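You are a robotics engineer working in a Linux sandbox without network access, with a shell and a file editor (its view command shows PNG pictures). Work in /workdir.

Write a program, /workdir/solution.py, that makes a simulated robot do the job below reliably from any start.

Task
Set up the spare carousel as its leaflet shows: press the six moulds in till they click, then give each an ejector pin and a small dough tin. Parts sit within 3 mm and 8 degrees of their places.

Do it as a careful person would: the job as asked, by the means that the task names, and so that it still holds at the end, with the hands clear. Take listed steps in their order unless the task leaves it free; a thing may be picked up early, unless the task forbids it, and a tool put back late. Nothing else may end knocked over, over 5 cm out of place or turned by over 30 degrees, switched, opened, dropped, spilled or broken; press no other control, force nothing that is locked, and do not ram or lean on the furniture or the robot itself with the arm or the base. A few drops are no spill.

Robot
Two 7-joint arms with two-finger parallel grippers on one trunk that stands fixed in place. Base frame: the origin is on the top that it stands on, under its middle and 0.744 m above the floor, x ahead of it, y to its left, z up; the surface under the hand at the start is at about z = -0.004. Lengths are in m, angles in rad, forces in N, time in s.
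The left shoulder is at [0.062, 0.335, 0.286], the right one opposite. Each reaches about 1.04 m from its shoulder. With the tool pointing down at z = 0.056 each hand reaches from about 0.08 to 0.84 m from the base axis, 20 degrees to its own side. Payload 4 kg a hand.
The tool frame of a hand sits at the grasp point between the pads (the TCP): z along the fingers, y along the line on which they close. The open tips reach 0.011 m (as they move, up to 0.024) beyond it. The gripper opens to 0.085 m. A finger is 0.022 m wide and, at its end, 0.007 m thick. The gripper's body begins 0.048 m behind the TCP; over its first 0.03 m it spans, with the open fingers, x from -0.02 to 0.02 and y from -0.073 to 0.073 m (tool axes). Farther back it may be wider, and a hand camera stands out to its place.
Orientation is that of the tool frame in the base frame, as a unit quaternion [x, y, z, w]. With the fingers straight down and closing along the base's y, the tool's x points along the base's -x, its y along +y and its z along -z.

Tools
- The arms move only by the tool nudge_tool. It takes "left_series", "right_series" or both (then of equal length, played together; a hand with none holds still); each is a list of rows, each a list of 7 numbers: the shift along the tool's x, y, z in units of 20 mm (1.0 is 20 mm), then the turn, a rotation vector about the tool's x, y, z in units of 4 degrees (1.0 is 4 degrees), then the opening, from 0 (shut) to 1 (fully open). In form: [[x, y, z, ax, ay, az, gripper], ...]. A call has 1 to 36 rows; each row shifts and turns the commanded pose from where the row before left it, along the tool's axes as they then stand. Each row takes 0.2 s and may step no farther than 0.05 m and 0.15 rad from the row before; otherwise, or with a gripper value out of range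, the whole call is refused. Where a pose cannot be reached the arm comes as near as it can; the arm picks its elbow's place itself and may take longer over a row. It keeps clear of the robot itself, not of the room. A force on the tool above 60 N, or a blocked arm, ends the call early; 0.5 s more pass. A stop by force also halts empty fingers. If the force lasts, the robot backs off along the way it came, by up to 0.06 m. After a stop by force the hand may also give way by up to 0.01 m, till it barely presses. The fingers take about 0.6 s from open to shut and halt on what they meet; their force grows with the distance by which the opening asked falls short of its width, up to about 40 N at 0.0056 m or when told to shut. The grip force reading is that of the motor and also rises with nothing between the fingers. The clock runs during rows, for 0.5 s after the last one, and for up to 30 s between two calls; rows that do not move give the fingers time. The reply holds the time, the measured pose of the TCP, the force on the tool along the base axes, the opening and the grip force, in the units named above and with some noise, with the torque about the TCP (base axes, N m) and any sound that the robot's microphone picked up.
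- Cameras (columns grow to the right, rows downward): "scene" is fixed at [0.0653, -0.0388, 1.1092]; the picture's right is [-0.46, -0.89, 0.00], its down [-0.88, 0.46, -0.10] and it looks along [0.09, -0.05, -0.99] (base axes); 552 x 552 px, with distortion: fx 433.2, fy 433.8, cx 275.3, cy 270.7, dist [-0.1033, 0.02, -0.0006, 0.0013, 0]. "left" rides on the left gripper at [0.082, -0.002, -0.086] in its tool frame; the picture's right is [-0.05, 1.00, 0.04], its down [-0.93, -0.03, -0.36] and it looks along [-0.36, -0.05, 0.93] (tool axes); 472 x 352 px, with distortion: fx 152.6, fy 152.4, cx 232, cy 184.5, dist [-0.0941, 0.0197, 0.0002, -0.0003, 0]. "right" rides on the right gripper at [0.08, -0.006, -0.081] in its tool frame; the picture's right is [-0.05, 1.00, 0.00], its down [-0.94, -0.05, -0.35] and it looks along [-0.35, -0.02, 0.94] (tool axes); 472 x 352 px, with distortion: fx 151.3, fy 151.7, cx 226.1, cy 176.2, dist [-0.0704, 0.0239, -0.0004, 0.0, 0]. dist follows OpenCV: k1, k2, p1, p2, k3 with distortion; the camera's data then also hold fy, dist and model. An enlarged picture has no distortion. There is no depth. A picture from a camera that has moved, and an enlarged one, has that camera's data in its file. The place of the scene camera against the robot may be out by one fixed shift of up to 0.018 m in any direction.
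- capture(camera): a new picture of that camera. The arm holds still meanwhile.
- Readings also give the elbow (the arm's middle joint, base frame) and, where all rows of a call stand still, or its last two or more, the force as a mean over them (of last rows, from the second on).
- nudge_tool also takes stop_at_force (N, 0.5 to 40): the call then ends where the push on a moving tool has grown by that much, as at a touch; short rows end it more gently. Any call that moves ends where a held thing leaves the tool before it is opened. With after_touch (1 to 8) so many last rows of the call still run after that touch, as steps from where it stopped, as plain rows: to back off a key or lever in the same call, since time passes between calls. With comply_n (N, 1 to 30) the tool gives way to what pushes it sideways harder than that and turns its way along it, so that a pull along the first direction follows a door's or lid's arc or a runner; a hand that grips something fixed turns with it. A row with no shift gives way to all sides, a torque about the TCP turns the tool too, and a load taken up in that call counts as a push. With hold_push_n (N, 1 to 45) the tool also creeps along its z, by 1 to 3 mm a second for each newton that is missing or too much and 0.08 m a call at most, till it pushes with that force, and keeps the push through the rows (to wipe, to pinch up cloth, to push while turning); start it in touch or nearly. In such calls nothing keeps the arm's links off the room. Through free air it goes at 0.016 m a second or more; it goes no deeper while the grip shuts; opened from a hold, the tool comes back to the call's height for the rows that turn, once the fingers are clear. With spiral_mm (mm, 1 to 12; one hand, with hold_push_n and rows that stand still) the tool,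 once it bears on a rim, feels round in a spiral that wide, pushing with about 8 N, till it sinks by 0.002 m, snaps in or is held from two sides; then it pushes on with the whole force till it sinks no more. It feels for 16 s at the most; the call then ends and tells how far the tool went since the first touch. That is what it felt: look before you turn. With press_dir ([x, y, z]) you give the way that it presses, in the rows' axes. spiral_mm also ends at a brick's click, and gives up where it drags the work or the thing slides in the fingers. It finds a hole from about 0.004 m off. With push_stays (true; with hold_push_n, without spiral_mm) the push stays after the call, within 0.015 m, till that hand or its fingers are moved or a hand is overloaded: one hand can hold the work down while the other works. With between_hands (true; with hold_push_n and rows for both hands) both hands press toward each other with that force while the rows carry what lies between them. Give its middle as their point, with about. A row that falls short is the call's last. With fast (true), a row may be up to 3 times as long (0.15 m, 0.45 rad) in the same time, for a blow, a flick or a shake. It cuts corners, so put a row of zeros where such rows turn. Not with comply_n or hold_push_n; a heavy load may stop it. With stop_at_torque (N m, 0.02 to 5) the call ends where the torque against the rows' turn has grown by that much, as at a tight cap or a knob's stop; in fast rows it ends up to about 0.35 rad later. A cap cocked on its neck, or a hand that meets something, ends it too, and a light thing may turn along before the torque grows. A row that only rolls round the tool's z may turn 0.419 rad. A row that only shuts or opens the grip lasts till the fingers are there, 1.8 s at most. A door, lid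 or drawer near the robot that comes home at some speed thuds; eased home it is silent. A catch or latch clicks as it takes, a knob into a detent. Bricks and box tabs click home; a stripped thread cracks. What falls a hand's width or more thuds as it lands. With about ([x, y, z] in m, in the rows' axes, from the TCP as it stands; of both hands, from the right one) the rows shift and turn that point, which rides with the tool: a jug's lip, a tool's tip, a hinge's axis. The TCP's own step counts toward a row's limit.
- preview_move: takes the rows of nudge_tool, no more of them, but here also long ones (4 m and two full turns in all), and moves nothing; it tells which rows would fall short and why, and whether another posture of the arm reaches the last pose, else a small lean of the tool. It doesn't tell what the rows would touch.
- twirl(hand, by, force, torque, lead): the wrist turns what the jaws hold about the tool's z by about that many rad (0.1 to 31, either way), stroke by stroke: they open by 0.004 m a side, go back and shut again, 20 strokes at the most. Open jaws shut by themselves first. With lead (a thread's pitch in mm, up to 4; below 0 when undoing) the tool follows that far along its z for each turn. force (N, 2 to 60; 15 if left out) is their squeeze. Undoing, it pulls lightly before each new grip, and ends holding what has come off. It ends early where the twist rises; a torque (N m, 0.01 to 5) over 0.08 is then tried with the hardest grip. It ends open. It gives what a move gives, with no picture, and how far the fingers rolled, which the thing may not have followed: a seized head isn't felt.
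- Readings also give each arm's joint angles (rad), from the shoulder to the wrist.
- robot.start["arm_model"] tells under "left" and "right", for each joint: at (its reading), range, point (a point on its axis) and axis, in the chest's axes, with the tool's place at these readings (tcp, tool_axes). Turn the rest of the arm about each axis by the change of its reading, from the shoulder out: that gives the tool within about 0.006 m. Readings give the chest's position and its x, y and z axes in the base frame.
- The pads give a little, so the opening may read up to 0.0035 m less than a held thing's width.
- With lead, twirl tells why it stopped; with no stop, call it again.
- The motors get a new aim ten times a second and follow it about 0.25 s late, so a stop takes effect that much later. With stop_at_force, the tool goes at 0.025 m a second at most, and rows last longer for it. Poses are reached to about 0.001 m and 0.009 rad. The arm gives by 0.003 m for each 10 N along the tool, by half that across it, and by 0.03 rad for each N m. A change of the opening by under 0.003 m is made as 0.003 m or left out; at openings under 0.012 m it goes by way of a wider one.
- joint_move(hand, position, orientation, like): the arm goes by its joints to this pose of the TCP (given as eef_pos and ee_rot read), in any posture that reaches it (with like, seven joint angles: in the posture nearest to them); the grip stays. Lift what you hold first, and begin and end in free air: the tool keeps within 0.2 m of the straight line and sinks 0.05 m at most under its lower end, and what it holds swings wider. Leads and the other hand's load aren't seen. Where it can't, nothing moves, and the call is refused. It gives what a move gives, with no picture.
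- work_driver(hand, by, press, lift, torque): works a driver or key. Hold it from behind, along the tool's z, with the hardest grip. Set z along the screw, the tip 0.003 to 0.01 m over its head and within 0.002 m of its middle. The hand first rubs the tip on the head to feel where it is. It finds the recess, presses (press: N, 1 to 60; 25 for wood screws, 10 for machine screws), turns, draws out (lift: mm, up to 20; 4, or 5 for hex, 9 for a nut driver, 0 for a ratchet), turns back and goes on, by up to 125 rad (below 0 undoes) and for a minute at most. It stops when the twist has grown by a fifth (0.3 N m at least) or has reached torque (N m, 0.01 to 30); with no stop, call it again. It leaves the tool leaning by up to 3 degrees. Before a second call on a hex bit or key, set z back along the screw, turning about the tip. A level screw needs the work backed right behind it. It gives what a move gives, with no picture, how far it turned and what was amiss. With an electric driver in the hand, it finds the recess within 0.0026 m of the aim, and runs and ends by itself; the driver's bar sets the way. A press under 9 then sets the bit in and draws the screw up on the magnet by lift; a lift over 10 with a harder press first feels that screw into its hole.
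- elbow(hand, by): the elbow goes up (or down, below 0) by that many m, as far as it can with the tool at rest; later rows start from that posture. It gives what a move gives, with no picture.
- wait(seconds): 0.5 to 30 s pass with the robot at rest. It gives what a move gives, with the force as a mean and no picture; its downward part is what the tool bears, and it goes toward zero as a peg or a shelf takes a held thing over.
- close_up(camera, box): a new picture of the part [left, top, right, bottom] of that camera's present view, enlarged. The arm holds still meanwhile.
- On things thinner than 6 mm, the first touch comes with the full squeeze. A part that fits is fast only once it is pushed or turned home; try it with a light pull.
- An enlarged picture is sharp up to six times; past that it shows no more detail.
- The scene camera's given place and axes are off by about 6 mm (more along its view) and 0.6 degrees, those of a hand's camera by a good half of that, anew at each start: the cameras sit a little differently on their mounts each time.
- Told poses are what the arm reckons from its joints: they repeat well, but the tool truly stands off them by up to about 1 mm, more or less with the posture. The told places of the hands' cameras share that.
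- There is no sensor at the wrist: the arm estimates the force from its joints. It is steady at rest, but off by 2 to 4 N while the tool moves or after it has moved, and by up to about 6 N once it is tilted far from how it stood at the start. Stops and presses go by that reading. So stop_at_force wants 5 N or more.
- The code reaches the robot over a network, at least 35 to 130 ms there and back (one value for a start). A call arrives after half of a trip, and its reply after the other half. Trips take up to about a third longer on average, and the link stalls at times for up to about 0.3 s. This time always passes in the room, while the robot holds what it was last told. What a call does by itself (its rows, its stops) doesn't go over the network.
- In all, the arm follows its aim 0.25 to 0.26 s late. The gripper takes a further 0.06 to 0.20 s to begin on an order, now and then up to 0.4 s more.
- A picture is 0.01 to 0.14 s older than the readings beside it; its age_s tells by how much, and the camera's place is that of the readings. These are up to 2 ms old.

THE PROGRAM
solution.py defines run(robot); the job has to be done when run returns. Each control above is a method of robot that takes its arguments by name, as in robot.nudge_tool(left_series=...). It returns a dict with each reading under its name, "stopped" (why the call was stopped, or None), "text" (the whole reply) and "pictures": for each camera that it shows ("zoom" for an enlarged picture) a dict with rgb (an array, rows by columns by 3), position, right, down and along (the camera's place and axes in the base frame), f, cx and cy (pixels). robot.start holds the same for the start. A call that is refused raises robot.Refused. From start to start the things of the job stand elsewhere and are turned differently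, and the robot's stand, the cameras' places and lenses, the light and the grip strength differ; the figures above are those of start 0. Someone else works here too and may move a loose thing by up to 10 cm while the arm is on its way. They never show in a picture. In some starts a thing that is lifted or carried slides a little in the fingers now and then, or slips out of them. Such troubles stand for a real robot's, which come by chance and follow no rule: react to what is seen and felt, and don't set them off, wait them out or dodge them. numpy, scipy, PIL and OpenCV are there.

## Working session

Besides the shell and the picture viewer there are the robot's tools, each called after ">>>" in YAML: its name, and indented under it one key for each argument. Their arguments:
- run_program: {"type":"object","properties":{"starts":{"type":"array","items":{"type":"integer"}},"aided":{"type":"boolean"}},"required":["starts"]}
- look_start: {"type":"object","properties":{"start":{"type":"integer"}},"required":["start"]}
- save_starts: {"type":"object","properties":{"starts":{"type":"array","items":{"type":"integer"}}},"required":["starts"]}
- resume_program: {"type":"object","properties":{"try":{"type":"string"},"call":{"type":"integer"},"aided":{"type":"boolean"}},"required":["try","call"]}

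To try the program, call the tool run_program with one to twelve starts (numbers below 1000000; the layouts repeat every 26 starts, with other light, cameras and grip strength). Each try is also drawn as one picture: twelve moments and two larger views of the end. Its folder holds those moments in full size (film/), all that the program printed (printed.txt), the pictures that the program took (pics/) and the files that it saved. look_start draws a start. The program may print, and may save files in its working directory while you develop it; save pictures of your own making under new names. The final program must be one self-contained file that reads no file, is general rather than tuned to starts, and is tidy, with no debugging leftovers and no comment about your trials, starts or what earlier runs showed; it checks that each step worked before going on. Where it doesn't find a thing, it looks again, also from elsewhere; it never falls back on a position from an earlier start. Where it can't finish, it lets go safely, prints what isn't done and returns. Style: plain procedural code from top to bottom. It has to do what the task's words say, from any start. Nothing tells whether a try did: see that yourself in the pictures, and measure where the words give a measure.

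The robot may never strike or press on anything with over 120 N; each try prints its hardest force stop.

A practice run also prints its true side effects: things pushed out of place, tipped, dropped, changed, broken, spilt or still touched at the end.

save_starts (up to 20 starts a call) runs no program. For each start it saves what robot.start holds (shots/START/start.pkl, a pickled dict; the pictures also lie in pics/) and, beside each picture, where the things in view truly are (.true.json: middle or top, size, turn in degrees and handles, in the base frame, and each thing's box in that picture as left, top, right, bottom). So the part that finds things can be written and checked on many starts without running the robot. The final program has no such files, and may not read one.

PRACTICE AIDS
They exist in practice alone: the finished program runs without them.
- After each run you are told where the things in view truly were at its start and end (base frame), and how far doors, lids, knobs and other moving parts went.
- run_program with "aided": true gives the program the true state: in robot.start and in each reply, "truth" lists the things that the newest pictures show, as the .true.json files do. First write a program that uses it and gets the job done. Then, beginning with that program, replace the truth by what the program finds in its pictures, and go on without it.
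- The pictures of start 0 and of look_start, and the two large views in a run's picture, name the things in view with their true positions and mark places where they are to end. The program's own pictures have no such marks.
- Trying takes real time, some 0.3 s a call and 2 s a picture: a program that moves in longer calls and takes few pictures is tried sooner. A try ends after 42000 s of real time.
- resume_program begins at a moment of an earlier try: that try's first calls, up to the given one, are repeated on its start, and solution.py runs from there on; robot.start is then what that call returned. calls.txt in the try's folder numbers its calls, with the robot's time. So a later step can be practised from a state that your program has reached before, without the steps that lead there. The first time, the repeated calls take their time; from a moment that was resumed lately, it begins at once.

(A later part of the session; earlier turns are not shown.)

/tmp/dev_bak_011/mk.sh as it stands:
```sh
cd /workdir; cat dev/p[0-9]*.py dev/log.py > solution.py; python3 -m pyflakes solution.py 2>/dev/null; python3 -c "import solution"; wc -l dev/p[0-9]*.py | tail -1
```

```bash
cd /workdir; python3 dev/ev2.py 029 | cut -c1-260
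```

```text
== 029_start225
  #126 mould R 161,168,23 s0 t-0 l-0 c0: drop HOME PRESS #158 True
  #180 mould R 360,209,23 s2 t-0 l-0 c0: gone TF S#186
  #223 mould L 416,275,23 s4 t-0 l-0 c0: drop NOT SEATED #241 mould [ 3.3 -4.5  0. ] 0.12 PF S#241 (0.34 517,-193,-31 z-0.45)
  #248 mould L 130,-42,23 s5 t-0 l-0 c0: drop HOME PRESS #278 True
  #304 mould NONE:  S#304 (0.33 262,-254,10 z-1.00)
  #311 mould NONE:  S#311 (0.21 236,75,-8 z-0.45)
  #317 mould NONE:  STAGE FAILED mould
  #427 tin L 448,-201,11 s0 t-0 l-0 c0: drop NOT SEATED #445 tin [-3.    1.15  0.  ] 0.49 PF S#445 COUNTED #452 tin 0
  #452 tin L 286,-323,11 s1 t-0 l-0 c0: drop NOT SEATED #472 tin [-1.85  2.35  0.  ] 0.47 PF S#472 COUNTED #479 tin 1
  #479 tin L 278,-238,11 s3 t-0 l-0 c0: gone TF S#483 (0.45 264,-251,31 z-0.98)
  #490 tin R 262,-256,30 z-0.97 sN t-37 l130 c1: TF S#504 (0.48 261,-250,31 z-0.96)
  #511 tin L 261,-249,30 z-0.96 sN t54 l-110 c0: TF S#526 (0.44 264,-256,30 z-0.97)
  #535 tin R 264,-256,30 z-0.97 sN t-36 l130 c0: rest 171,168 t60 z0.25 S#555 (0.35 245,102,0 z-0.20)
  #584 tin R 471,-283,11 s3 t-0 l-0 c0: Not done: 1 of the six seats lack their mould. Not done: 1 of the six seats lack their pin. Not done: 1 of the six seats lack their tin. END #605
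== 029_start226
  #175 mould R 415,39,23 s1 t-0 l-0 c0: drop NOT SEATED #193 mould [4.2 4.3 0. ] 0.12 PF S#193 (0.60 261,-54,5 z-0.86)
  #200 mould R 260,-53,4 z-0.86 sN t-40 l110 c1: rest 350,122 t60 z0.65   !! REFUSED right jm [0.3508 0.1221 0.37  ] q [ 0.56  0.2   0.    1.96  1.79 -0.85 -1.22] it found no way the   !! REFUSED right jm [0.5225 0.1375 0.3334] q [ 0.67  0.36 -0.01  1.84  1.36
  #228 mould R 228,54,23 s1 t-0 l-0 c0: drop NOT SEATED #247 mould [4.1  4.05 0.  ] 0.12 PF S#247 (0.60 344,-50,9 z-1.00)
  #254 mould R 343,-50,8 z-1.00 sN t-28 l150 c0: rest 461,34 t60 z-0.03 S#269 (0.50 489,32,16 z-0.04)
  #277 mould R 488,32,18 z-0.04 sN t-22 l70 c1: rest 185,94 t60 z0.99 S#292
  #323 mould R 350,114,23 s1 t-0 l-0 c0: SLIP#332 TF S#333
  #340 mould R 351,114,23 s4 t-0 l-0 c0: SLIP#350 TF S#351
  #358 mould R 350,126,23 s1 t-0 l-0 c0: drop HOME PRESS #387 True
  #410 mould R 175,94,23 s4 t-0 l-0 c0: drop NOT SEATED #429 mould [5.65 1.95 0.  ] 0.11 PF S#429 (0.46 309,-407,-7 z-1.00)
  #436 mould R 308,-406,-8 z-1.00 sN t-29 l150 c8: gone TF S#441 (0.52 309,-406,-6 z-1.00)
  #448 mould NONE:  S#448 (0.53 309,-406,-6 z-1.00)
  #454 mould R 309,-409,-5 z-0.99 sN t-16 l170 c1: rest 216,124 t60 z-0.25 S#470
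  #477 mould R 256,123,23 s4 t-0 l-0 c0: drop NOT SEATED #496 mould [6.   1.75 0.  ] 0.11 PF S#496 (0.43 309,-224,63 z0.08)
  #529 pin R 521,153,26 s0 t-0 l-0 c0: drop NOT SEATED #550 pin [-0.  -0.1  0. ] 0.25 PF S#550 (0.39 518,-220,42 z0.91)
  #557 pin R 141,-138,26 s4 t-12 l-12 c0: drop NOT SEATED #576 pin [-1.4   0.85  0.  ] 0.26 PF S#576 COUNTED #583 pin 4
  #607 pin L 175,-185,26 s5 t-0 l-0 c0: drop NOT SEATED #625 pin [5.65 2.45 0.  ] 0.24 PF S#625 (0.36 251,-156,33 z0.82)
  #658 pin R 575,-10,26 s1 t-32 l-32 c0: drop NOT SEATED #679 pin [-0.35 -0.15  0.  ] 0.16 PF S#679 (0.35 509,-122,19 z0.99)
  #686 pin NONE:  S#686 (0.36 508,-122,20 z0.96)
  #692 pin NONE:  S#692 (0.26 358,-58,0 z-0.31)
  #698 pin NONE:  STAGE FAILED pin
  #698 tin R 308,-483,10 s2 t-0 l-0 c0: drop
  #718 tin R 422,-445,10 s4 t-0 l-0 c0: SLIP#733 NOT SEATED #738 tin [ 0.8  -0.95  0.  ] 0.24 PF S#738 (0.46 320,-277,75 z0.57)
  #745 tin L 319,-276,74 z0.57 s3 t55 l0 c0:   !! REFUSED left jm [ 0.2027 -0.0995  0.1421] q [ 1.25  0.52  0.    1.74 -0.    0.88 -0.03] it found no way t
  #771 tin L 325,-366,10 s4 t12 l12 c0: gone TF S#774 (0.38 457,-450,-22 z0.30)
  #785 tin R 245,-481,10 s4 t-12 l-12 c0: SLIP#800 NOT SEATED #805 tin [ 2.8 -1.2  0. ] 0.29 PF S#805 (0.41 325,-281,74 z0.58)
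  #812 tin R 325,-280,74 z0.58 s4 t-33 l22 c0: PF rest 532,98 t30 z1.00 S#840 S#853 (0.31 442,-342,-21 z0.31)
  #859 tin L 535,98,10 s4 t-0 l-0 c0: drop NOT SEATED #881 tin [ 0.65 -1.8   0.  ] 0.28 PF S#881 (0.73 309,-267,74 z1.00)
  #888 tin L 308,-266,74 s4 t-0 l-0 c0: drop NOT SEATED #907 tin [ 0.4 -1.9  0. ] 0.46 PF S#907 (0.43 303,-237,52 z0.98)
  #914 tin L 302,-237,53 z0.98 s4 t-11 l-0 c5: drop NOT SEATED #933 tin [ 0.8  -2.15  0.  ] 0.29 PF S#933 (0.50 319,-275,78 z0.67)
  #940 tin L 318,-275,77 z0.67 s4 t48 l-0 c0: drop NOT SEATED #960 tin [ 0.15 -1.55  0.  ] 0.42 PF S#960 (0.46 304,-235,46 z0.99)
  #967 tin L 406,-366,10 s4 t12 l12 c0: drop NOT SEATED #986 tin [ 0.6 -0.8  0. ] 0.36 PF S#986 (0.46 296,-256,68 z0.83)
  #993 tin R 295,-256,67 z0.83 s4 t21 l-12 c1: NOT SEATED #1026 tin [ 1.75 -3.4   0.  ] 0.37 PF S#1026 (0.54 304,-234,51 z1.00)
  #1033 tin R 250,-414,10 s4 t-12 l-12 c0: drop NOT SEATED #1053 tin [ 4.2 -0.3  0. ] 0.37 PF S#1053 (0.44 331,-273,73 z-0.27)
  #1060 tin L 330,-273,73 z-0.27 sN t-35 l70 c0: rest 580,94 t60 z0.98 S#1079
  #1088 tin L 590,97,10 s4 t-0 l-0 c0: NOT SEATED #1110 tin [ 3.85 -5.35  0.  ] 0.17 PF S#1110
  #1117 tin L 304,-233,50 s4 t-0 l-0 c8: SLIP#1135 NOT SEATED #1140 tin [ 0.5 -1.8  0. ] 0.31 PF S#1140 (0.46 339,-237,53 z0.97)
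  #1147 tin R 339,-237,53 z0.97 s4 t-5 l-0 c7: NO TARGET #1164 PF rest 264,124 t0 z1.00 S#1170 S#1177 (0.71 311,-266,75 z1.00)
  #1183 tin R 310,-265,74 s4 t-12 l-12 c0: SLIP#1198 NOT SEATED #1203 tin [ 0.55 -3.65  0.  ] 0.31 PF S#1203 (0.49 316,-272,77 z0.79)
  #1210 tin R 315,-271,76 z0.79 s4 t-7 l-45 c0: drop NOT SEATED #1229 tin [ 4.8  -5.25  0.  ] 0.15 PF S#1229
  #1236 tin R 345,-386,10 s4 t-0 l-0 c0: drop NOT SEATED #1255 tin [2.35 1.1  0.  ] 0.46 PF S#1255 (0.43 263,-290,47 z1.00)
  #1262 tin L 262,-290,50 s4 t-0 l-0 c5: TF
  #1276 tin L 263,-291,52 s4 t-0 l-0 c5: drop NOT SEATED #1294 tin [ 1.4  -1.25  0.  ] 0.39 PF S#1294 (0.33 279,-266,58 z0.42)
  #1301 tin L 262,122,10 s4 t-0 l-0 c0: drop NOT SEATED #1321 tin [ 0.6 -1.8  0. ] 0.24 PF S#1321 (0.75 321,-269,74 z1.00)
  #1328 tin L 320,-268,74 s4 t-0 l-0 c0: TF
  #1338 tin R 320,-269,76 s4 t-22 l-22 c0: drop NOT SEATED #1376 tin [-0.75 -5.35  0.  ] 0.28 PF S#1376 (0.53 322,-274,76 z0.88)
  #1383 tin R 322,-273,75 z0.88 s4 t-17 l-45 c1: drop NOT SEATED #1409 tin [ 2.6  -6.15  0.  ] 0.11 PF S#1409 (0.77 276,-395,-5 z-1.00)
  #1416 tin R 276,-394,-8 z-1.00 sN t-39 l140 c4: TF
  #1427 tin R 281,-387,-8 z-1.00 sN t-38 l140 c3: TF
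  #1436 tin R 268,-394,-8 z-1.00 sN t-31 l150 c1: TF
  #1445 tin R 272,-390,-8 z-1.00 sN t-28 l150 c2: TF STAGE FAILED tin Not done: 3 of the six seats lack their pin. Not done: 4 of the six seats lack their tin. END #1456
== 029_start227
  #121 mould R 409,-256,27 s0 t-0 l-0 c0: gone TF S#127
  #228 mould R 171,-413,27 s3 t-22 l-22 c0: SLIP#237 TF S#238 (0.66 225,-339,-5 z-1.00)
  #245 mould R 225,-339,-5 z-1.00 sN t-30 l150 c0: rest 583,-257 t60 z0.00 S#263 (0.43 611,-270,21 z-0.01)
  #273 mould R 611,-269,22 z-0.01 sN t19 l110 c0: SLIP#283 TF S#284
  #291 mould R 564,-238,27 s3 t-0 l-0 c0: drop NOT SEATED #313 mould [ 3.75 -3.75  0.  ] 0.11 PF S#313
  #379 pin R 246,-676,31 s4 t-0 l-0 c0: gone TF S#382 (0.38 277,-706,7 z0.27)
  #427 pin R 370,-43,31 s2 t-0 l-0 c0: gone TF S#431 (0.55 323,-10,54 z0.96)
  #438 pin R 86,-479,31 s4 t-22 l-22 c0: drop NOT SEATED #459 pin [ 0.15 -3.95  0.  ] 0.23 PF S#459 (0.29 445,-760,-2 z-0.07)
  #466 pin R 279,-42,31 s4 t-12 l-12 c1: gone TF S#472 (0.58 322,-10,55 z0.96)
  #479 pin R 279,-47,31 s4 t-0 l-0 c0: gone TF S#483 (0.59 322,-9,54 z0.94)
  #490 pin NONE:  S#490 (0.57 323,-10,54 z0.98)
  #496 pin NONE:  S#496 (0.27 445,-770,3 z0.09)
  #503 pin NONE:  STAGE FAILED pin
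  #558 tin R 205,-891,15 s1 t-0 l-0 c0: Not done: 2 of the six seats lack their pin. Not done: 2 of the six seats lack their tin. END #578
== 029_start228
  #124 mould R 137,76,31 s1 t-0 l-0 c0: gone TF S#131
  #182 mould R 372,293,31 s4 t-0 l-0 c0: drop NOT SEATED #202 mould [5.9  3.05 0.  ] 0.11 PF S#202 (0.41 264,-215,25 z0.03)
  #209 mould R 264,-215,26 z0.03 s5 t43 l-45 c1: #227 r nudge ['the right tool went since the first touch: [0.0001, -0.0024, -0.0061]', 'stopped in row 3 (right hand): it sank and be
  #237 mould R 297,310,31 s4 t-0 l-0 c0: drop HOME PRESS #270 True
  #316 pin R 223,81,35 s1 t-0 l-0 c0: drop NOT SEATED #335 pin [-2.2 -1.4  0. ] 0.19 PF S#335 (0.21 398,-109,64 z0.97)
  #361 pin R 82,146,35 s1 t-0 l-0 c0: drop NOT SEATED #379 pin [-2.9  -0.55  0.  ] 0.14 PF S#379 (0.46 353,6,81 z0.62)
  #424 pin R 580,233,35 s1 t12 l12 c0: PF rest 267,216 t-40 z0.32 S#460 (0.45 259,217,9 z0.24) S#467 COUNTED #473 pin 1
  #473 pin R 259,217,8 z0.24 s4 t44 l-32 c2: drop NOT SEATED #492 pin [-0.45  0.45  0.  ] 0.19 PF S#492 (0.34 284,-64,51 z0.12)
  #499 pin L 454,-229,8 z0.16 sN t-9 l-90 c1: gone TF S#508 (0.32 531,-186,53 z0.48)
  #539 pin NONE:  S#539 (0.31 519,-254,53 z0.49)
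  #546 pin NONE:  S#546 (0.29 283,-63,57 z0.24)
  #552 pin NONE:  STAGE FAILED pin
  #552 tin R 334,-282,17 s0 t-0 l-0 c0: drop NOT SEATED #571 tin [2.3 1.2 0. ] 0.48 PF S#571 (0.69 415,-22,80 z1.00)
  #578 tin R 414,-21,80 s2 t-0 l-0 c0: TF S#590 COUNTED #597 tin 0
  #597 tin R 426,-333,17 s4 t-0 l-0 c0: drop
  #616 tin R 401,-268,17 s2 t-0 l-0 c0: drop
  #656 tin R 249,-368,17 s1 t-12 l-12 c0: drop Not done: 1 of the six seats lack their pin. Not done: 1 of the six seats lack their tin. END #680
```

```bash
cd /workdir && wc -l dev/p*.py && cat dev/mk.sh && ls runs | tail -30
```

```text
   104 dev/p1_head.py
   481 dev/p2_vision.py
   162 dev/p3_arm.py
   132 dev/p4_move.py
   235 dev/p5_survey.py
   159 dev/p6_plan.py
   328 dev/p7_job.py
    14 dev/pf0.py
    14 dev/pf1.py
    40 dev/pf2.py
    40 dev/pf3.py
    14 dev/pl0.py
    27 dev/pl1.py
    24 dev/pn0.py
     5 dev/pn1.py
    30 dev/prof.py
    37 dev/prof2.py
    36 dev/prof3.py
  1882 total
cd /workdir; cat dev/p[0-9]*.py dev/log.py > solution.py; echo "$1" >> solution.py; python3 -c "import solution"; wc -l dev/p[0-9]*.py | tail -1
021_start31
021_start32
021_start37
021_start40
021_start59
023_start30
024_start30
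025_start209
025_start211
025_start213
025_start214
025_start216
025_start217
025_start218
025_start220
026_start208
026_start210
026_start212
026_start215
026_start218
026_start219
026_start221
026_start222
026_start223
026_start224
028_start215
029_start225
029_start226
029_start227
029_start228
```

```bash
cd /workdir && cat dev/p1_head.py dev/p7_job.py
```

```text
"""Set up the spare carousel: six moulds pressed in, then a pin in each, then a tin in each.

The hand cameras map the bench and are checked against the carousel's seats. Each part is
looked at before it is taken, again in the fingers, and once more in its place.
"""
from functools import lru_cache
from itertools import product
from types import SimpleNamespace

import cv2
import numpy as np
from scipy.ndimage import uniform_filter
from scipy.optimize import least_squares, linear_sum_assignment
from scipy.spatial.transform import Rotation

UP = np.array([0.0, 0.0, 1.0])

# The kit at scale 1. Profiles are half cross-sections: radius and height from the top, in mm.
KINDS = ("mould", "pin", "tin")
PROFILES = {
    "mould": [(23.7, 0), (26.65, 0), (28.1, -1.45), (28.1, -24.5), (27.2, -25.5), (17.3, -25.5), (17.3, -31.9),
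              (16.1, -33.1), (4.3, -33.1), (4.4, -18.2), (7.8, -15.3), (11.95, -15.3), (11.95, -9.8), (16.95, -9.8)],
    "pin": [(0, 0), (10.85, 0), (11.3, -0.45), (11.3, -4.9), (3.8, -4.9), (3.8, -35), (1.9, -37), (0, -37)],
    "tin": [(0, -5), (22.8, 0), (24.8, 0), (25.45, -0.95), (15.3, -16.6), (0, -16.6)],
    "seat": [(19.25, 0), (130, 0), (130, -15.5), (5.6, -15.5), (5.6, -8.8), (17.85, -8.8), (17.85, -1.5)],
    "disc": [(0, 11), (12, 11), (12, 3), (18.5, 3), (18.5, 0), (119, 0), (119, -15.5), (0, -15.5)],
}
RIM_RADII = {"mould": (0.0237, 0.0275), "pin": (0.0112,), "tin": (0.0228, 0.0252)}
WIDTH = {"mould": 0.0552, "pin": 0.0228, "tin": 0.0511}
HEIGHT = {"mould": 0.0332, "pin": 0.037, "tin": 0.0166}
SEATED_TOP = {"seat": 0.0, "mould": 0.0253, "pin": 0.0152, "tin": 0.0322}
MOULD_FLOOR = 0.0098
SUNK_PIN = 0.003
SEAT_CIRCLE = 0.0825
DISC_RADIUS = 0.119
DISC_TOP = 0.0447
TRAY_TOP = 0.004
BENCH_DEPTH = 0.78

# The robot. Columns are upright cylinders: x, y, radius and top.
SIDE = {"right": 1, "left": -1}
SHOULDER = {"right": np.array([0.0602, -0.33, 0.2859]), "left": np.array([0.0602, 0.33, 0.2859])}
UPPER_ARM, FOREARM, WRIST_TO_TOOL = 0.4208, 0.3143, 0.3095
LOWEST_JOINTS = np.array([-3.0, -2.1, -3.0, 0.2, -2.9, -1.95, -2.7])
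HIGHEST_JOINTS = np.array([3.0, 2.1, 3.0, 2.49, 2.9, 1.95, 2.7])
FULL_OPENING = 0.085
FINGER_SPHERES = 10
TRUNK_COLUMNS = [(0, 0, 0.053, 0.06), (0.033, 0, 0.036, 0.11), (-0.08, 0, 0.04, 0.125), (-0.03, 0, 0.032, 0.22),
                 (-0.06, 0, 0.032, 0.36), (-0.09, 0, 0.032, 0.5), (-0.13, 0, 0.05, 1.0),
                 (0.06, 0.33, 0.052, 0.35), (0.06, -0.33, 0.052, 0.35)]
SURVEY_HEIGHT = 0.37

# Grips by a part's head and by its foot: the width, how far under the top that is, how far the
# finger tips reach past it, and by how much the jaws are asked to shut beyond the width.
GRIPS = {
    "mould": ((0.0552, 0.0075, 0.0055, 0.012), (0.0552, 0.016, 0.006, 0.012)),
    "pin": ((0.0228, 0.0025, 0.006, 0.008), (0.0076, 0.026, 0.007, 0.007)),
    "tin": ((0.0511, 0.0005, 0.005, 0.003), (0.0511, 0.003, 0.005, 0.003)),
}
JAW_ROOM = 0.009
TIP_ROOM = 0.0012
LEANS = np.radians([0, -12, 12, -22, 22, -32, 32, -39, -45, 45])
LIFT = 0.1
DRAG = 0.06
CARRY_HEIGHT = 0.092
ENTRY = {"mould": 0.014, "pin": 0.04, "tin": 0.018}

# Slants at which a part can be set down (a mould rights itself from 50 degrees, a tin from 80), the tool's
# leans for that, and its lean for taking the part up again.
RESTS = {"mould": np.radians([0, 30, 50, 90, 180]), "pin": np.radians([75, 180]), "tin": np.radians([0, 40, 80, 180])}
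BENCH_LEANS = np.radians(np.arange(-40, 71, 10))
LEAN_AGAIN = {"mould": 0.0, "pin": 0.65, "tin": 0.0}


def unit(vectors):
    return vectors / np.maximum(np.linalg.norm(vectors, axis=-1, keepdims=True), 1e-12)


def apart(first, second):
    """Distance as seen from above."""
    return np.linalg.norm(np.asarray(first)[..., :2] - np.asarray(second)[..., :2], axis=-1)


def level(angles):
    """Level unit vectors at these angles from the x axis."""
    return np.stack([np.cos(angles), np.sin(angles), np.zeros_like(angles, float)], -1)


def around(middle, radius):
    """Twelve points on a level circle."""
    return middle + radius * level(np.arange(12) * np.pi / 6)


def slant_of(axes):
    return np.arccos(np.clip(axes[..., 2], -1, 1))


def middle_of(part):
    return part.top - part.axis * HEIGHT[part.kind] / 2


def rest_height(kind, slants):
    """How high the middle of a part's top is over its lowest point."""
    return np.max([radius * np.sin(slants) - height * np.cos(slants) for radius, height in PROFILES[kind]], 0) / 1000


# ---------------------------------------------------------------- taking

def look_again(job, hand, part, radius):
    """A loose part as a new picture shows it, or as it was if the carousel hides it; None if it is gone."""
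    foot = part.top - part.axis * HEIGHT[part.kind] * job.scale * (part.axis[2] < 1)
    picture = look(job, hand, [around(part.top, radius), around(foot, 0.035)])
    notice(job, picture)
    job.loose = [other for other in job.loose if apart(other.top, part.top) > 0.018]
    if part.axis[2] == 1:
        found = shows_part(job, picture, part.kind, part.top, 0.018)
        if found and part.kind != "pin":
            found.top = fit_depth(picture, part.kind, job.scale, found.top)
    else:
        tops = level_grid(part.top, 0.012, 0.001).reshape(-1, 3)
        top, axis, share = fit_pose([picture], part.kind, job.scale, tops, part.axis)
        top = on_level(picture, project(picture, top), part.top[2])[0]
        found = SimpleNamespace(kind=part.kind, top=top, axis=axis, share=share) if share > 0.25 else None
    if found is None and part.top[2] < job.middle[2] and behind_carousel(job, picture, middle_of(part)):
        found = part
    if found and remember(job, found):
        return found
    job.missed.append(part.top)
    return None


def approach(job, plan):
    """Bring the hand over the part. The pose counts as failed till it has given a grip."""
    job.failed.append((plan.hand, plan.place, plan.take_axes))
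    park(job, other_hand(plan.hand))
    set_jaws(job, plan.hand, plan.grip.width + JAW_ROOM if plan.grip else 0)
    return travel(job, plan.hand, hover_place(plan.place, plan.take_axes), plan.take_axes)


def has_room(job, hand, part, place, axes):
    columns = obstacles(job, hand, job.now[other_hand(hand) + "_joint angles"], part.top)
    joints = posture(hand, place + 0.002 * UP, axes)
    return not collides(crowding(hand, joints, hand_spheres(job.opening[hand]), columns) - 0.05)[0]


def still_held(job):
    """Whether the part is still in the fingers; a slack grip is read a second time, as the part may only have slid."""
    if job.held and job.now[job.held.hand + "_grasp_force"] < 6:
        command(job, job.robot.wait, seconds=1.0)
    if job.held and (job.now[job.held.hand + "_grasp_force"] < 6 or job.now[job.held.hand + "_opening"] < 0.003):
        job.held = None
    return job.held is not None


def pinch(job, hand, part, grip):
    """Shut the jaws on a part, and open them again unless they find its width."""
    set_jaws(job, hand, grip.width - grip.squeeze)
    if -0.0045 < job.now[hand + "_opening"] - grip.width < 0.003:
        here, turned = tool_pose(job.now, hand)
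        beside = (part.top - grip.depth * part.axis - here) @ turned * [0, 1, 0]
        job.held = SimpleNamespace(hand=hand, kind=part.kind, top=(part.top - here) @ turned - beside,
                                   axis=part.axis @ turned)
    if still_held(job):
        job.failed.pop()
    else:
        set_jaws(job, hand, grip.width + JAW_ROOM)
    job.loose = [other for other in job.loose if other is not part]


def lift(job, hand, part, place, axes):
    """Lift the hand from a grip; a part that reaches under the disc is drawn out first."""
    *middle, radius, top = part_column(job, part)
    under = DISC_RADIUS * job.scale + radius - apart(middle, job.middle)
    if job.held and under > 0 and top < job.middle[2]:
        place = place + under * unit(np.r_[middle - job.middle[:2], 0])
        slide(job, hand, place + 0.002 * UP, axes, 0.005)
    slide(job, hand, place + CARRY_HEIGHT * job.scale * UP, axes, 0.015)


def take(job, plan):
    """Go down to a part in two steps with a look before each, pinch it and lift it; True if it is in the fingers."""
    hand, part, axes = plan.hand, plan.part, plan.take_axes
    place = grip_place(job, part, plan.grip, axes)
    rim_on_ground = part.kind == "tin" and part.axis[2] < -0.3
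    for radius, above in ((0.075, 0.035), (0.045, -0.003 * rim_on_ground)):
        part = look_again(job, hand, part, radius)
        if part is None:
            break
        askew = (part.axis @ axes[:, 1]) * np.cross(part.axis, axes[:, 1])
        axes = Rotation.from_rotvec(askew).as_matrix() @ axes
        place = grip_place(job, part, plan.grip, axes)
        if not has_room(job, hand, part, place, axes):
            break
        slide(job, hand, place + (above + 0.018) * UP, axes, 0.01)
        if lower(job, hand, place + above * UP, axes, 6) > 0.004:
            break
    else:
        pinch(job, hand, part, plan.grip)
    lift(job, hand, plan.part, place, axes)
    return still_held(job)


def drag(job, plan):
    """Draw a part into the open, with the shut fingers bearing lightly on its top."""
    hand, axes = plan.hand, plan.take_axes
    job.loose = [other for other in job.loose if other is not plan.part]
    if all(lower(job, hand, plan.place + above * UP, axes, 5, 0.003) + above < 0.013 for above in (0.01, -0.015)):
        end = tool_pose(job.now, hand)[0] - DRAG * unit(axes[:, 2] * [1, 1, 0])
        slide(job, hand, end, axes, 0.004, hold_push_n=7, press_dir=(-UP @ axes).tolist())
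    slide(job, hand, hover_place(tool_pose(job.now, hand)[0], axes) + 0.02 * UP, axes, 0.01)


# ---------------------------------------------------------------- placing

def aim(job, plan):
    """The tool's pose that seats the held part, from a picture of the part and of its place; None if that is hidden."""
    held = job.held
    here, turned = tool_pose(job.now, held.hand)
    under = "seat" if held.kind == "mould" else "mould"
    top, target = here + turned @ held.top, seated_top(job, under, plan.seat)
    picture = look(job, held.hand, [around(top, 0.035), around(target, 0.04)])
    top, axis, share = fit_held(picture, held.kind, job.scale, top, turned @ held.axis, turned)
    if share > 0.3:
        held.top, held.axis = (top - here) @ turned, axis @ turned
    target, share = fit_upright(picture, under, job.scale, target, 0.008)
    if share < 0.3:
        return None
    job.seats[plan.seat, :2] = target[:2]
    tilt = np.cross(plan.put_axes @ held.axis, UP)
    axes = Rotation.from_rotvec(tilt * (np.linalg.norm(tilt) > 0.04)).as_matrix() @ plan.put_axes
    return seated_top(job, held.kind, plan.seat) - axes @ held.top, axes


def press(job, hand, force, ease_off=True):
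    """Push down harder step by step, yielding sideways, till there is a click, this force or a slide."""
    place, axes = tool_pose(job.now, hand)
    steps = []
    while not job.clicked and len(steps) < 30 and job.now[hand + "_eef_pos"][2] > place[2] - 0.007:
        felt = np.array(job.now[hand + "_wrist_force"])
        if np.linalg.norm(felt) > force:
            break
        steps.append(np.r_[(0.00015 * felt * [1, 1, 0] - 0.0025 * UP) @ axes, np.zeros(3)])
        if not nudge(job, hand, steps[-1:]):
            return
    if steps and ease_off:
        nudge(job, hand, -np.array(steps[::-1]))


def insert_mould(job, hand, place, axes):
    """Feel the mould's spigot into its seat and press it down; True if it is in the seat."""
    if lower(job, hand, place, axes, 10, 0.002) > 0.0035 and still_held(job):
        nudge(job, hand, np.zeros((3, 6)), hold_push_n=12, spiral_mm=4, press_dir=(-UP @ axes).tolist())
    if job.now[hand + "_eef_pos"][2] > place[2] + 0.0035 or not still_held(job):
        return False
    press(job, hand, 36)
    return True


def press_home(job, seat):
    """Press a mould that stands in its seat down with the finger tips on its floor."""
    floor = SimpleNamespace(kind="mould", top=seated_top(job, "mould", seat), axis=UP)
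    choices = [(*best_heading(job, hand, floor, grip_on(job, "mould"), lean), hand, lean)
               for hand, lean in product(job.camera_error, LEANS)]
    _, axes, hand, _ = min(choices, key=lambda choice: choice[0] + 5 * abs(choice[3]))
    place = floor.top - MOULD_FLOOR * job.scale * UP - tip_reach(0) * axes[:, 2]
    park(job, other_hand(hand))
    set_jaws(job, hand, 0.0075)
    if travel(job, hand, place + 0.04 * UP, axes):
        lower(job, hand, place - 0.003 * UP, axes, 8, 0.003)
        press(job, hand, 52)
        rise(job, hand, 0.07)


def set_in(job, hand, place, axes, seat):
    """Lower a pin or a tin into its mould as far as the fingers can go; True if nothing was in the way."""
    corner = place + finger_corner(axes, tip_reach(job.now[hand + "_opening"]))
    short = max(seated_top(job, "mould", seat)[2] + TIP_ROOM - corner[2], 0)
    return lower(job, hand, place + short * UP, axes, 5, 0.002) < 0.003


def secure(job, kind, seat):
    """Count a part that is in its place; a mould that hasn't clicked is pressed first."""
    if kind == "mould" and not job.clicked:
        press_home(job, seat)
        if not job.clicked:
            print("A mould was pressed down with full force, but no click was heard.")
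    job.clicked = False
    job.filled[seat] += 1
    job.loose = [part for part in job.loose if apart(part.top, job.seats[seat]) > 0.012]


def put(job, plan):
    """Bring the held part to its seat, leave it there and check it; True if it is seated."""
    hand, kind, axes = plan.hand, job.held.kind, plan.put_axes
    over = np.r_[job.seats[plan.seat, :2], bench_height(job) + (CARRY_HEIGHT + HEIGHT[kind]) * job.scale]
    over -= axes @ job.held.top
    behind = over - (0.04 + 0.06 * axes[2, 0]) * unit(axes[:, 0] * [1, 1, 0])
    for _ in range(3):
        arrived = any(still_held(job) and travel(job, hand, stand, plan.put_axes) for stand in (behind, over))
        pose = arrived and still_held(job) and aim(job, plan)
        if not pose or not within_limits(posture(hand, *pose), 0.05):
            break
        place, axes = pose
        slide(job, hand, np.r_[place[:2], max(over[2], place[2] + ENTRY[kind] + 0.01)], axes, 0.015)
        if still_held(job) and slide(job, hand, place + ENTRY[kind] * UP, axes, 0.008) and still_held(job):
            if insert_mould(job, hand, place, axes) if kind == "mould" else set_in(job, hand, place, axes, plan.seat):
                job.held = None
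                set_jaws(job, hand, WIDTH[kind] * job.scale + JAW_ROOM)
        rise(job, hand, ENTRY[kind] + 0.025)
        if not still_held(job):
            slide(job, hand, hover_place(place, axes), axes)
            ring = around(seated_top(job, kind, plan.seat), 0.042)
            return job.clicked or is_seated(job, look(job, hand, ring), kind, plan.seat)
    if still_held(job):
        job.refusals[plan.seat] += 1
        job.failed.append((hand, over, plan.put_axes))
    return False


def set_down(job, origin):
    """Lay the held part on a bare spot, or else back at the pose where it was taken, and let go of it."""
    hand, kind = job.held.hand, job.held.kind
    for place, axes in filter(None, (resting_pose(job), origin)):
        if travel(job, hand, place + CARRY_HEIGHT * UP, axes) or not still_held(job):
            break
    if still_held(job):
        here, axes = tool_pose(job.now, hand)
        lower(job, hand, np.r_[here[:2], place[2] - 0.002], axes, 5)
    job.held = None
    job.failed += [(hand, *origin), (hand, place, axes)]
    set_jaws(job, hand, WIDTH[kind] * job.scale + 2 * JAW_ROOM)
    rise(job, hand, CARRY_HEIGHT)


# ---------------------------------------------------------------- the job

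def fish_out(job, seat):
    """Work the fingers' corners in beside the head of a pin that lies sunk in a seat, and lay the pin aside."""
    part, grip = SimpleNamespace(kind="pin", top=seat + 0.02 * UP, axis=UP), grip_on(job, "pin")
    _, axes, hand = min(((*best_heading(job, hand, part, grip, np.pi / 4), hand) for hand in job.camera_error),
                        key=lambda choice: choice[0])
    corner = finger_corner(axes, tip_reach(grip.width))
    if not approach(job, SimpleNamespace(hand=hand, grip=grip, place=seat - corner, take_axes=axes)):
        return
    slide(job, hand, seat - corner + 0.03 * UP, axes)
    seat, _ = fit_upright(look(job, hand, around(seat, 0.035)), "seat", job.scale, seat, 0.004)
    part.top = seat - SUNK_PIN * UP
    set_jaws(job, hand, grip.width + 0.0005)
    lower(job, hand, part.top - corner - 0.005 * UP, axes, 5, 0.002)
    press(job, hand, 24, ease_off=False)
    pinch(job, hand, part, grip)
    slide(job, hand, seat - corner + 0.07 * UP, axes, 0.004)
    if still_held(job):
        set_down(job, (seat - corner, axes))
        search(job, "pin", tool_pose(job.now, hand)[0], job.loose)


def clear_seats(job):
    """Take out of the seats any pin that has dropped into one."""
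    for _ in range(4):
        picture = view_from_above(job, next(iter(job.camera_error)), job.middle, 0.135, 0.22, 0)
        taken = [seat for seat in job.seats if picture and shows_part(job, picture, "pin", seat - SUNK_PIN * UP, 0.003)]
        if not taken:
            break
        fish_out(job, taken[0])


def carry_out(job, plan):
    """Seat a part or move it to where it is better taken, and look for it if it ends up anywhere but in a seat."""
    kind, hand = plan.part.kind, plan.hand
    others = [part for part in job.loose if part is not plan.part]
    job.clicked = False
    if not approach(job, plan):
        return
    if plan.grip is None:
        drag(job, plan)
    elif take(job, plan) and plan.seat is not None and put(job, plan):
        secure(job, kind, plan.seat)
        return
    refused = still_held(job) and plan.seat is not None
    if still_held(job):
        set_down(job, (plan.place, plan.take_axes))
    here, _ = tool_pose(job.now, hand)
    if not newcomers(job, kind, here, others):
        job.mishaps.append(here)
        search(job, kind, here, others)
    elif sum(apart(place, plan.place) < 0.04 for _, place, _ in job.failed) == 2:
        search(job, kind, here, job.loose)
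    if refused:
        search(job, kind, job.seats[plan.seat], job.loose)


def search_everywhere(job, kind):
    """Search the work place spot by spot, from where parts went missing, till there is something to do."""
    spots = [spot for spot in level_grid([0.3, job.middle[1], 0], 0.66, 0.22).reshape(-1, 3)
             if spot[0] > 0 and apart(spot, job.middle) < 0.7 and apart(spot, list(SHOULDER.values())).min() < 0.72]
    for spot in sorted(spots, key=lambda spot: apart(spot, job.mishaps or [job.middle]).min()):
        search(job, kind, spot, job.loose)
        plan = choose(job, kind)
        if plan:
            return plan
    return None


def fill(job, kind):
    """Give every seat its part of this kind; True if all have it."""
    for _ in range(30):
        plan = waiting_seats(job, kind) and (choose(job, kind) or search_everywhere(job, kind))
        if not plan:
            break
        carry_out(job, plan)
    return not waiting_seats(job, kind)


def run(robot):
    job = SimpleNamespace(robot=robot, now=robot.start, clicked=False, held=None, parked=set(), camera_error={},
                          opening=dict.fromkeys(SIDE, FULL_OPENING), scale=1.0, middle=None, seats=np.zeros((6, 3)),
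                          filled=[0] * 6, refusals=[0] * 6, loose=[], clutter=np.zeros((0, 4)), bare=[], failed=[],
                          missed=[], mishaps=[], casts={hand: [np.ones(3)] for hand in SIDE})
    if not explore(job):
        print("Not done: the carousel wasn't found.")
        return
    clear_seats(job)
    for kind in KINDS:
        if not fill(job, kind):
            break
    for hand in SIDE:
        park(job, hand)
    for index, kind in enumerate(KINDS):
        lacking = sum(count <= index for count in job.filled)
        if lacking:
            print(f"Not done: {lacking} of the six seats lack their {kind}.")
```

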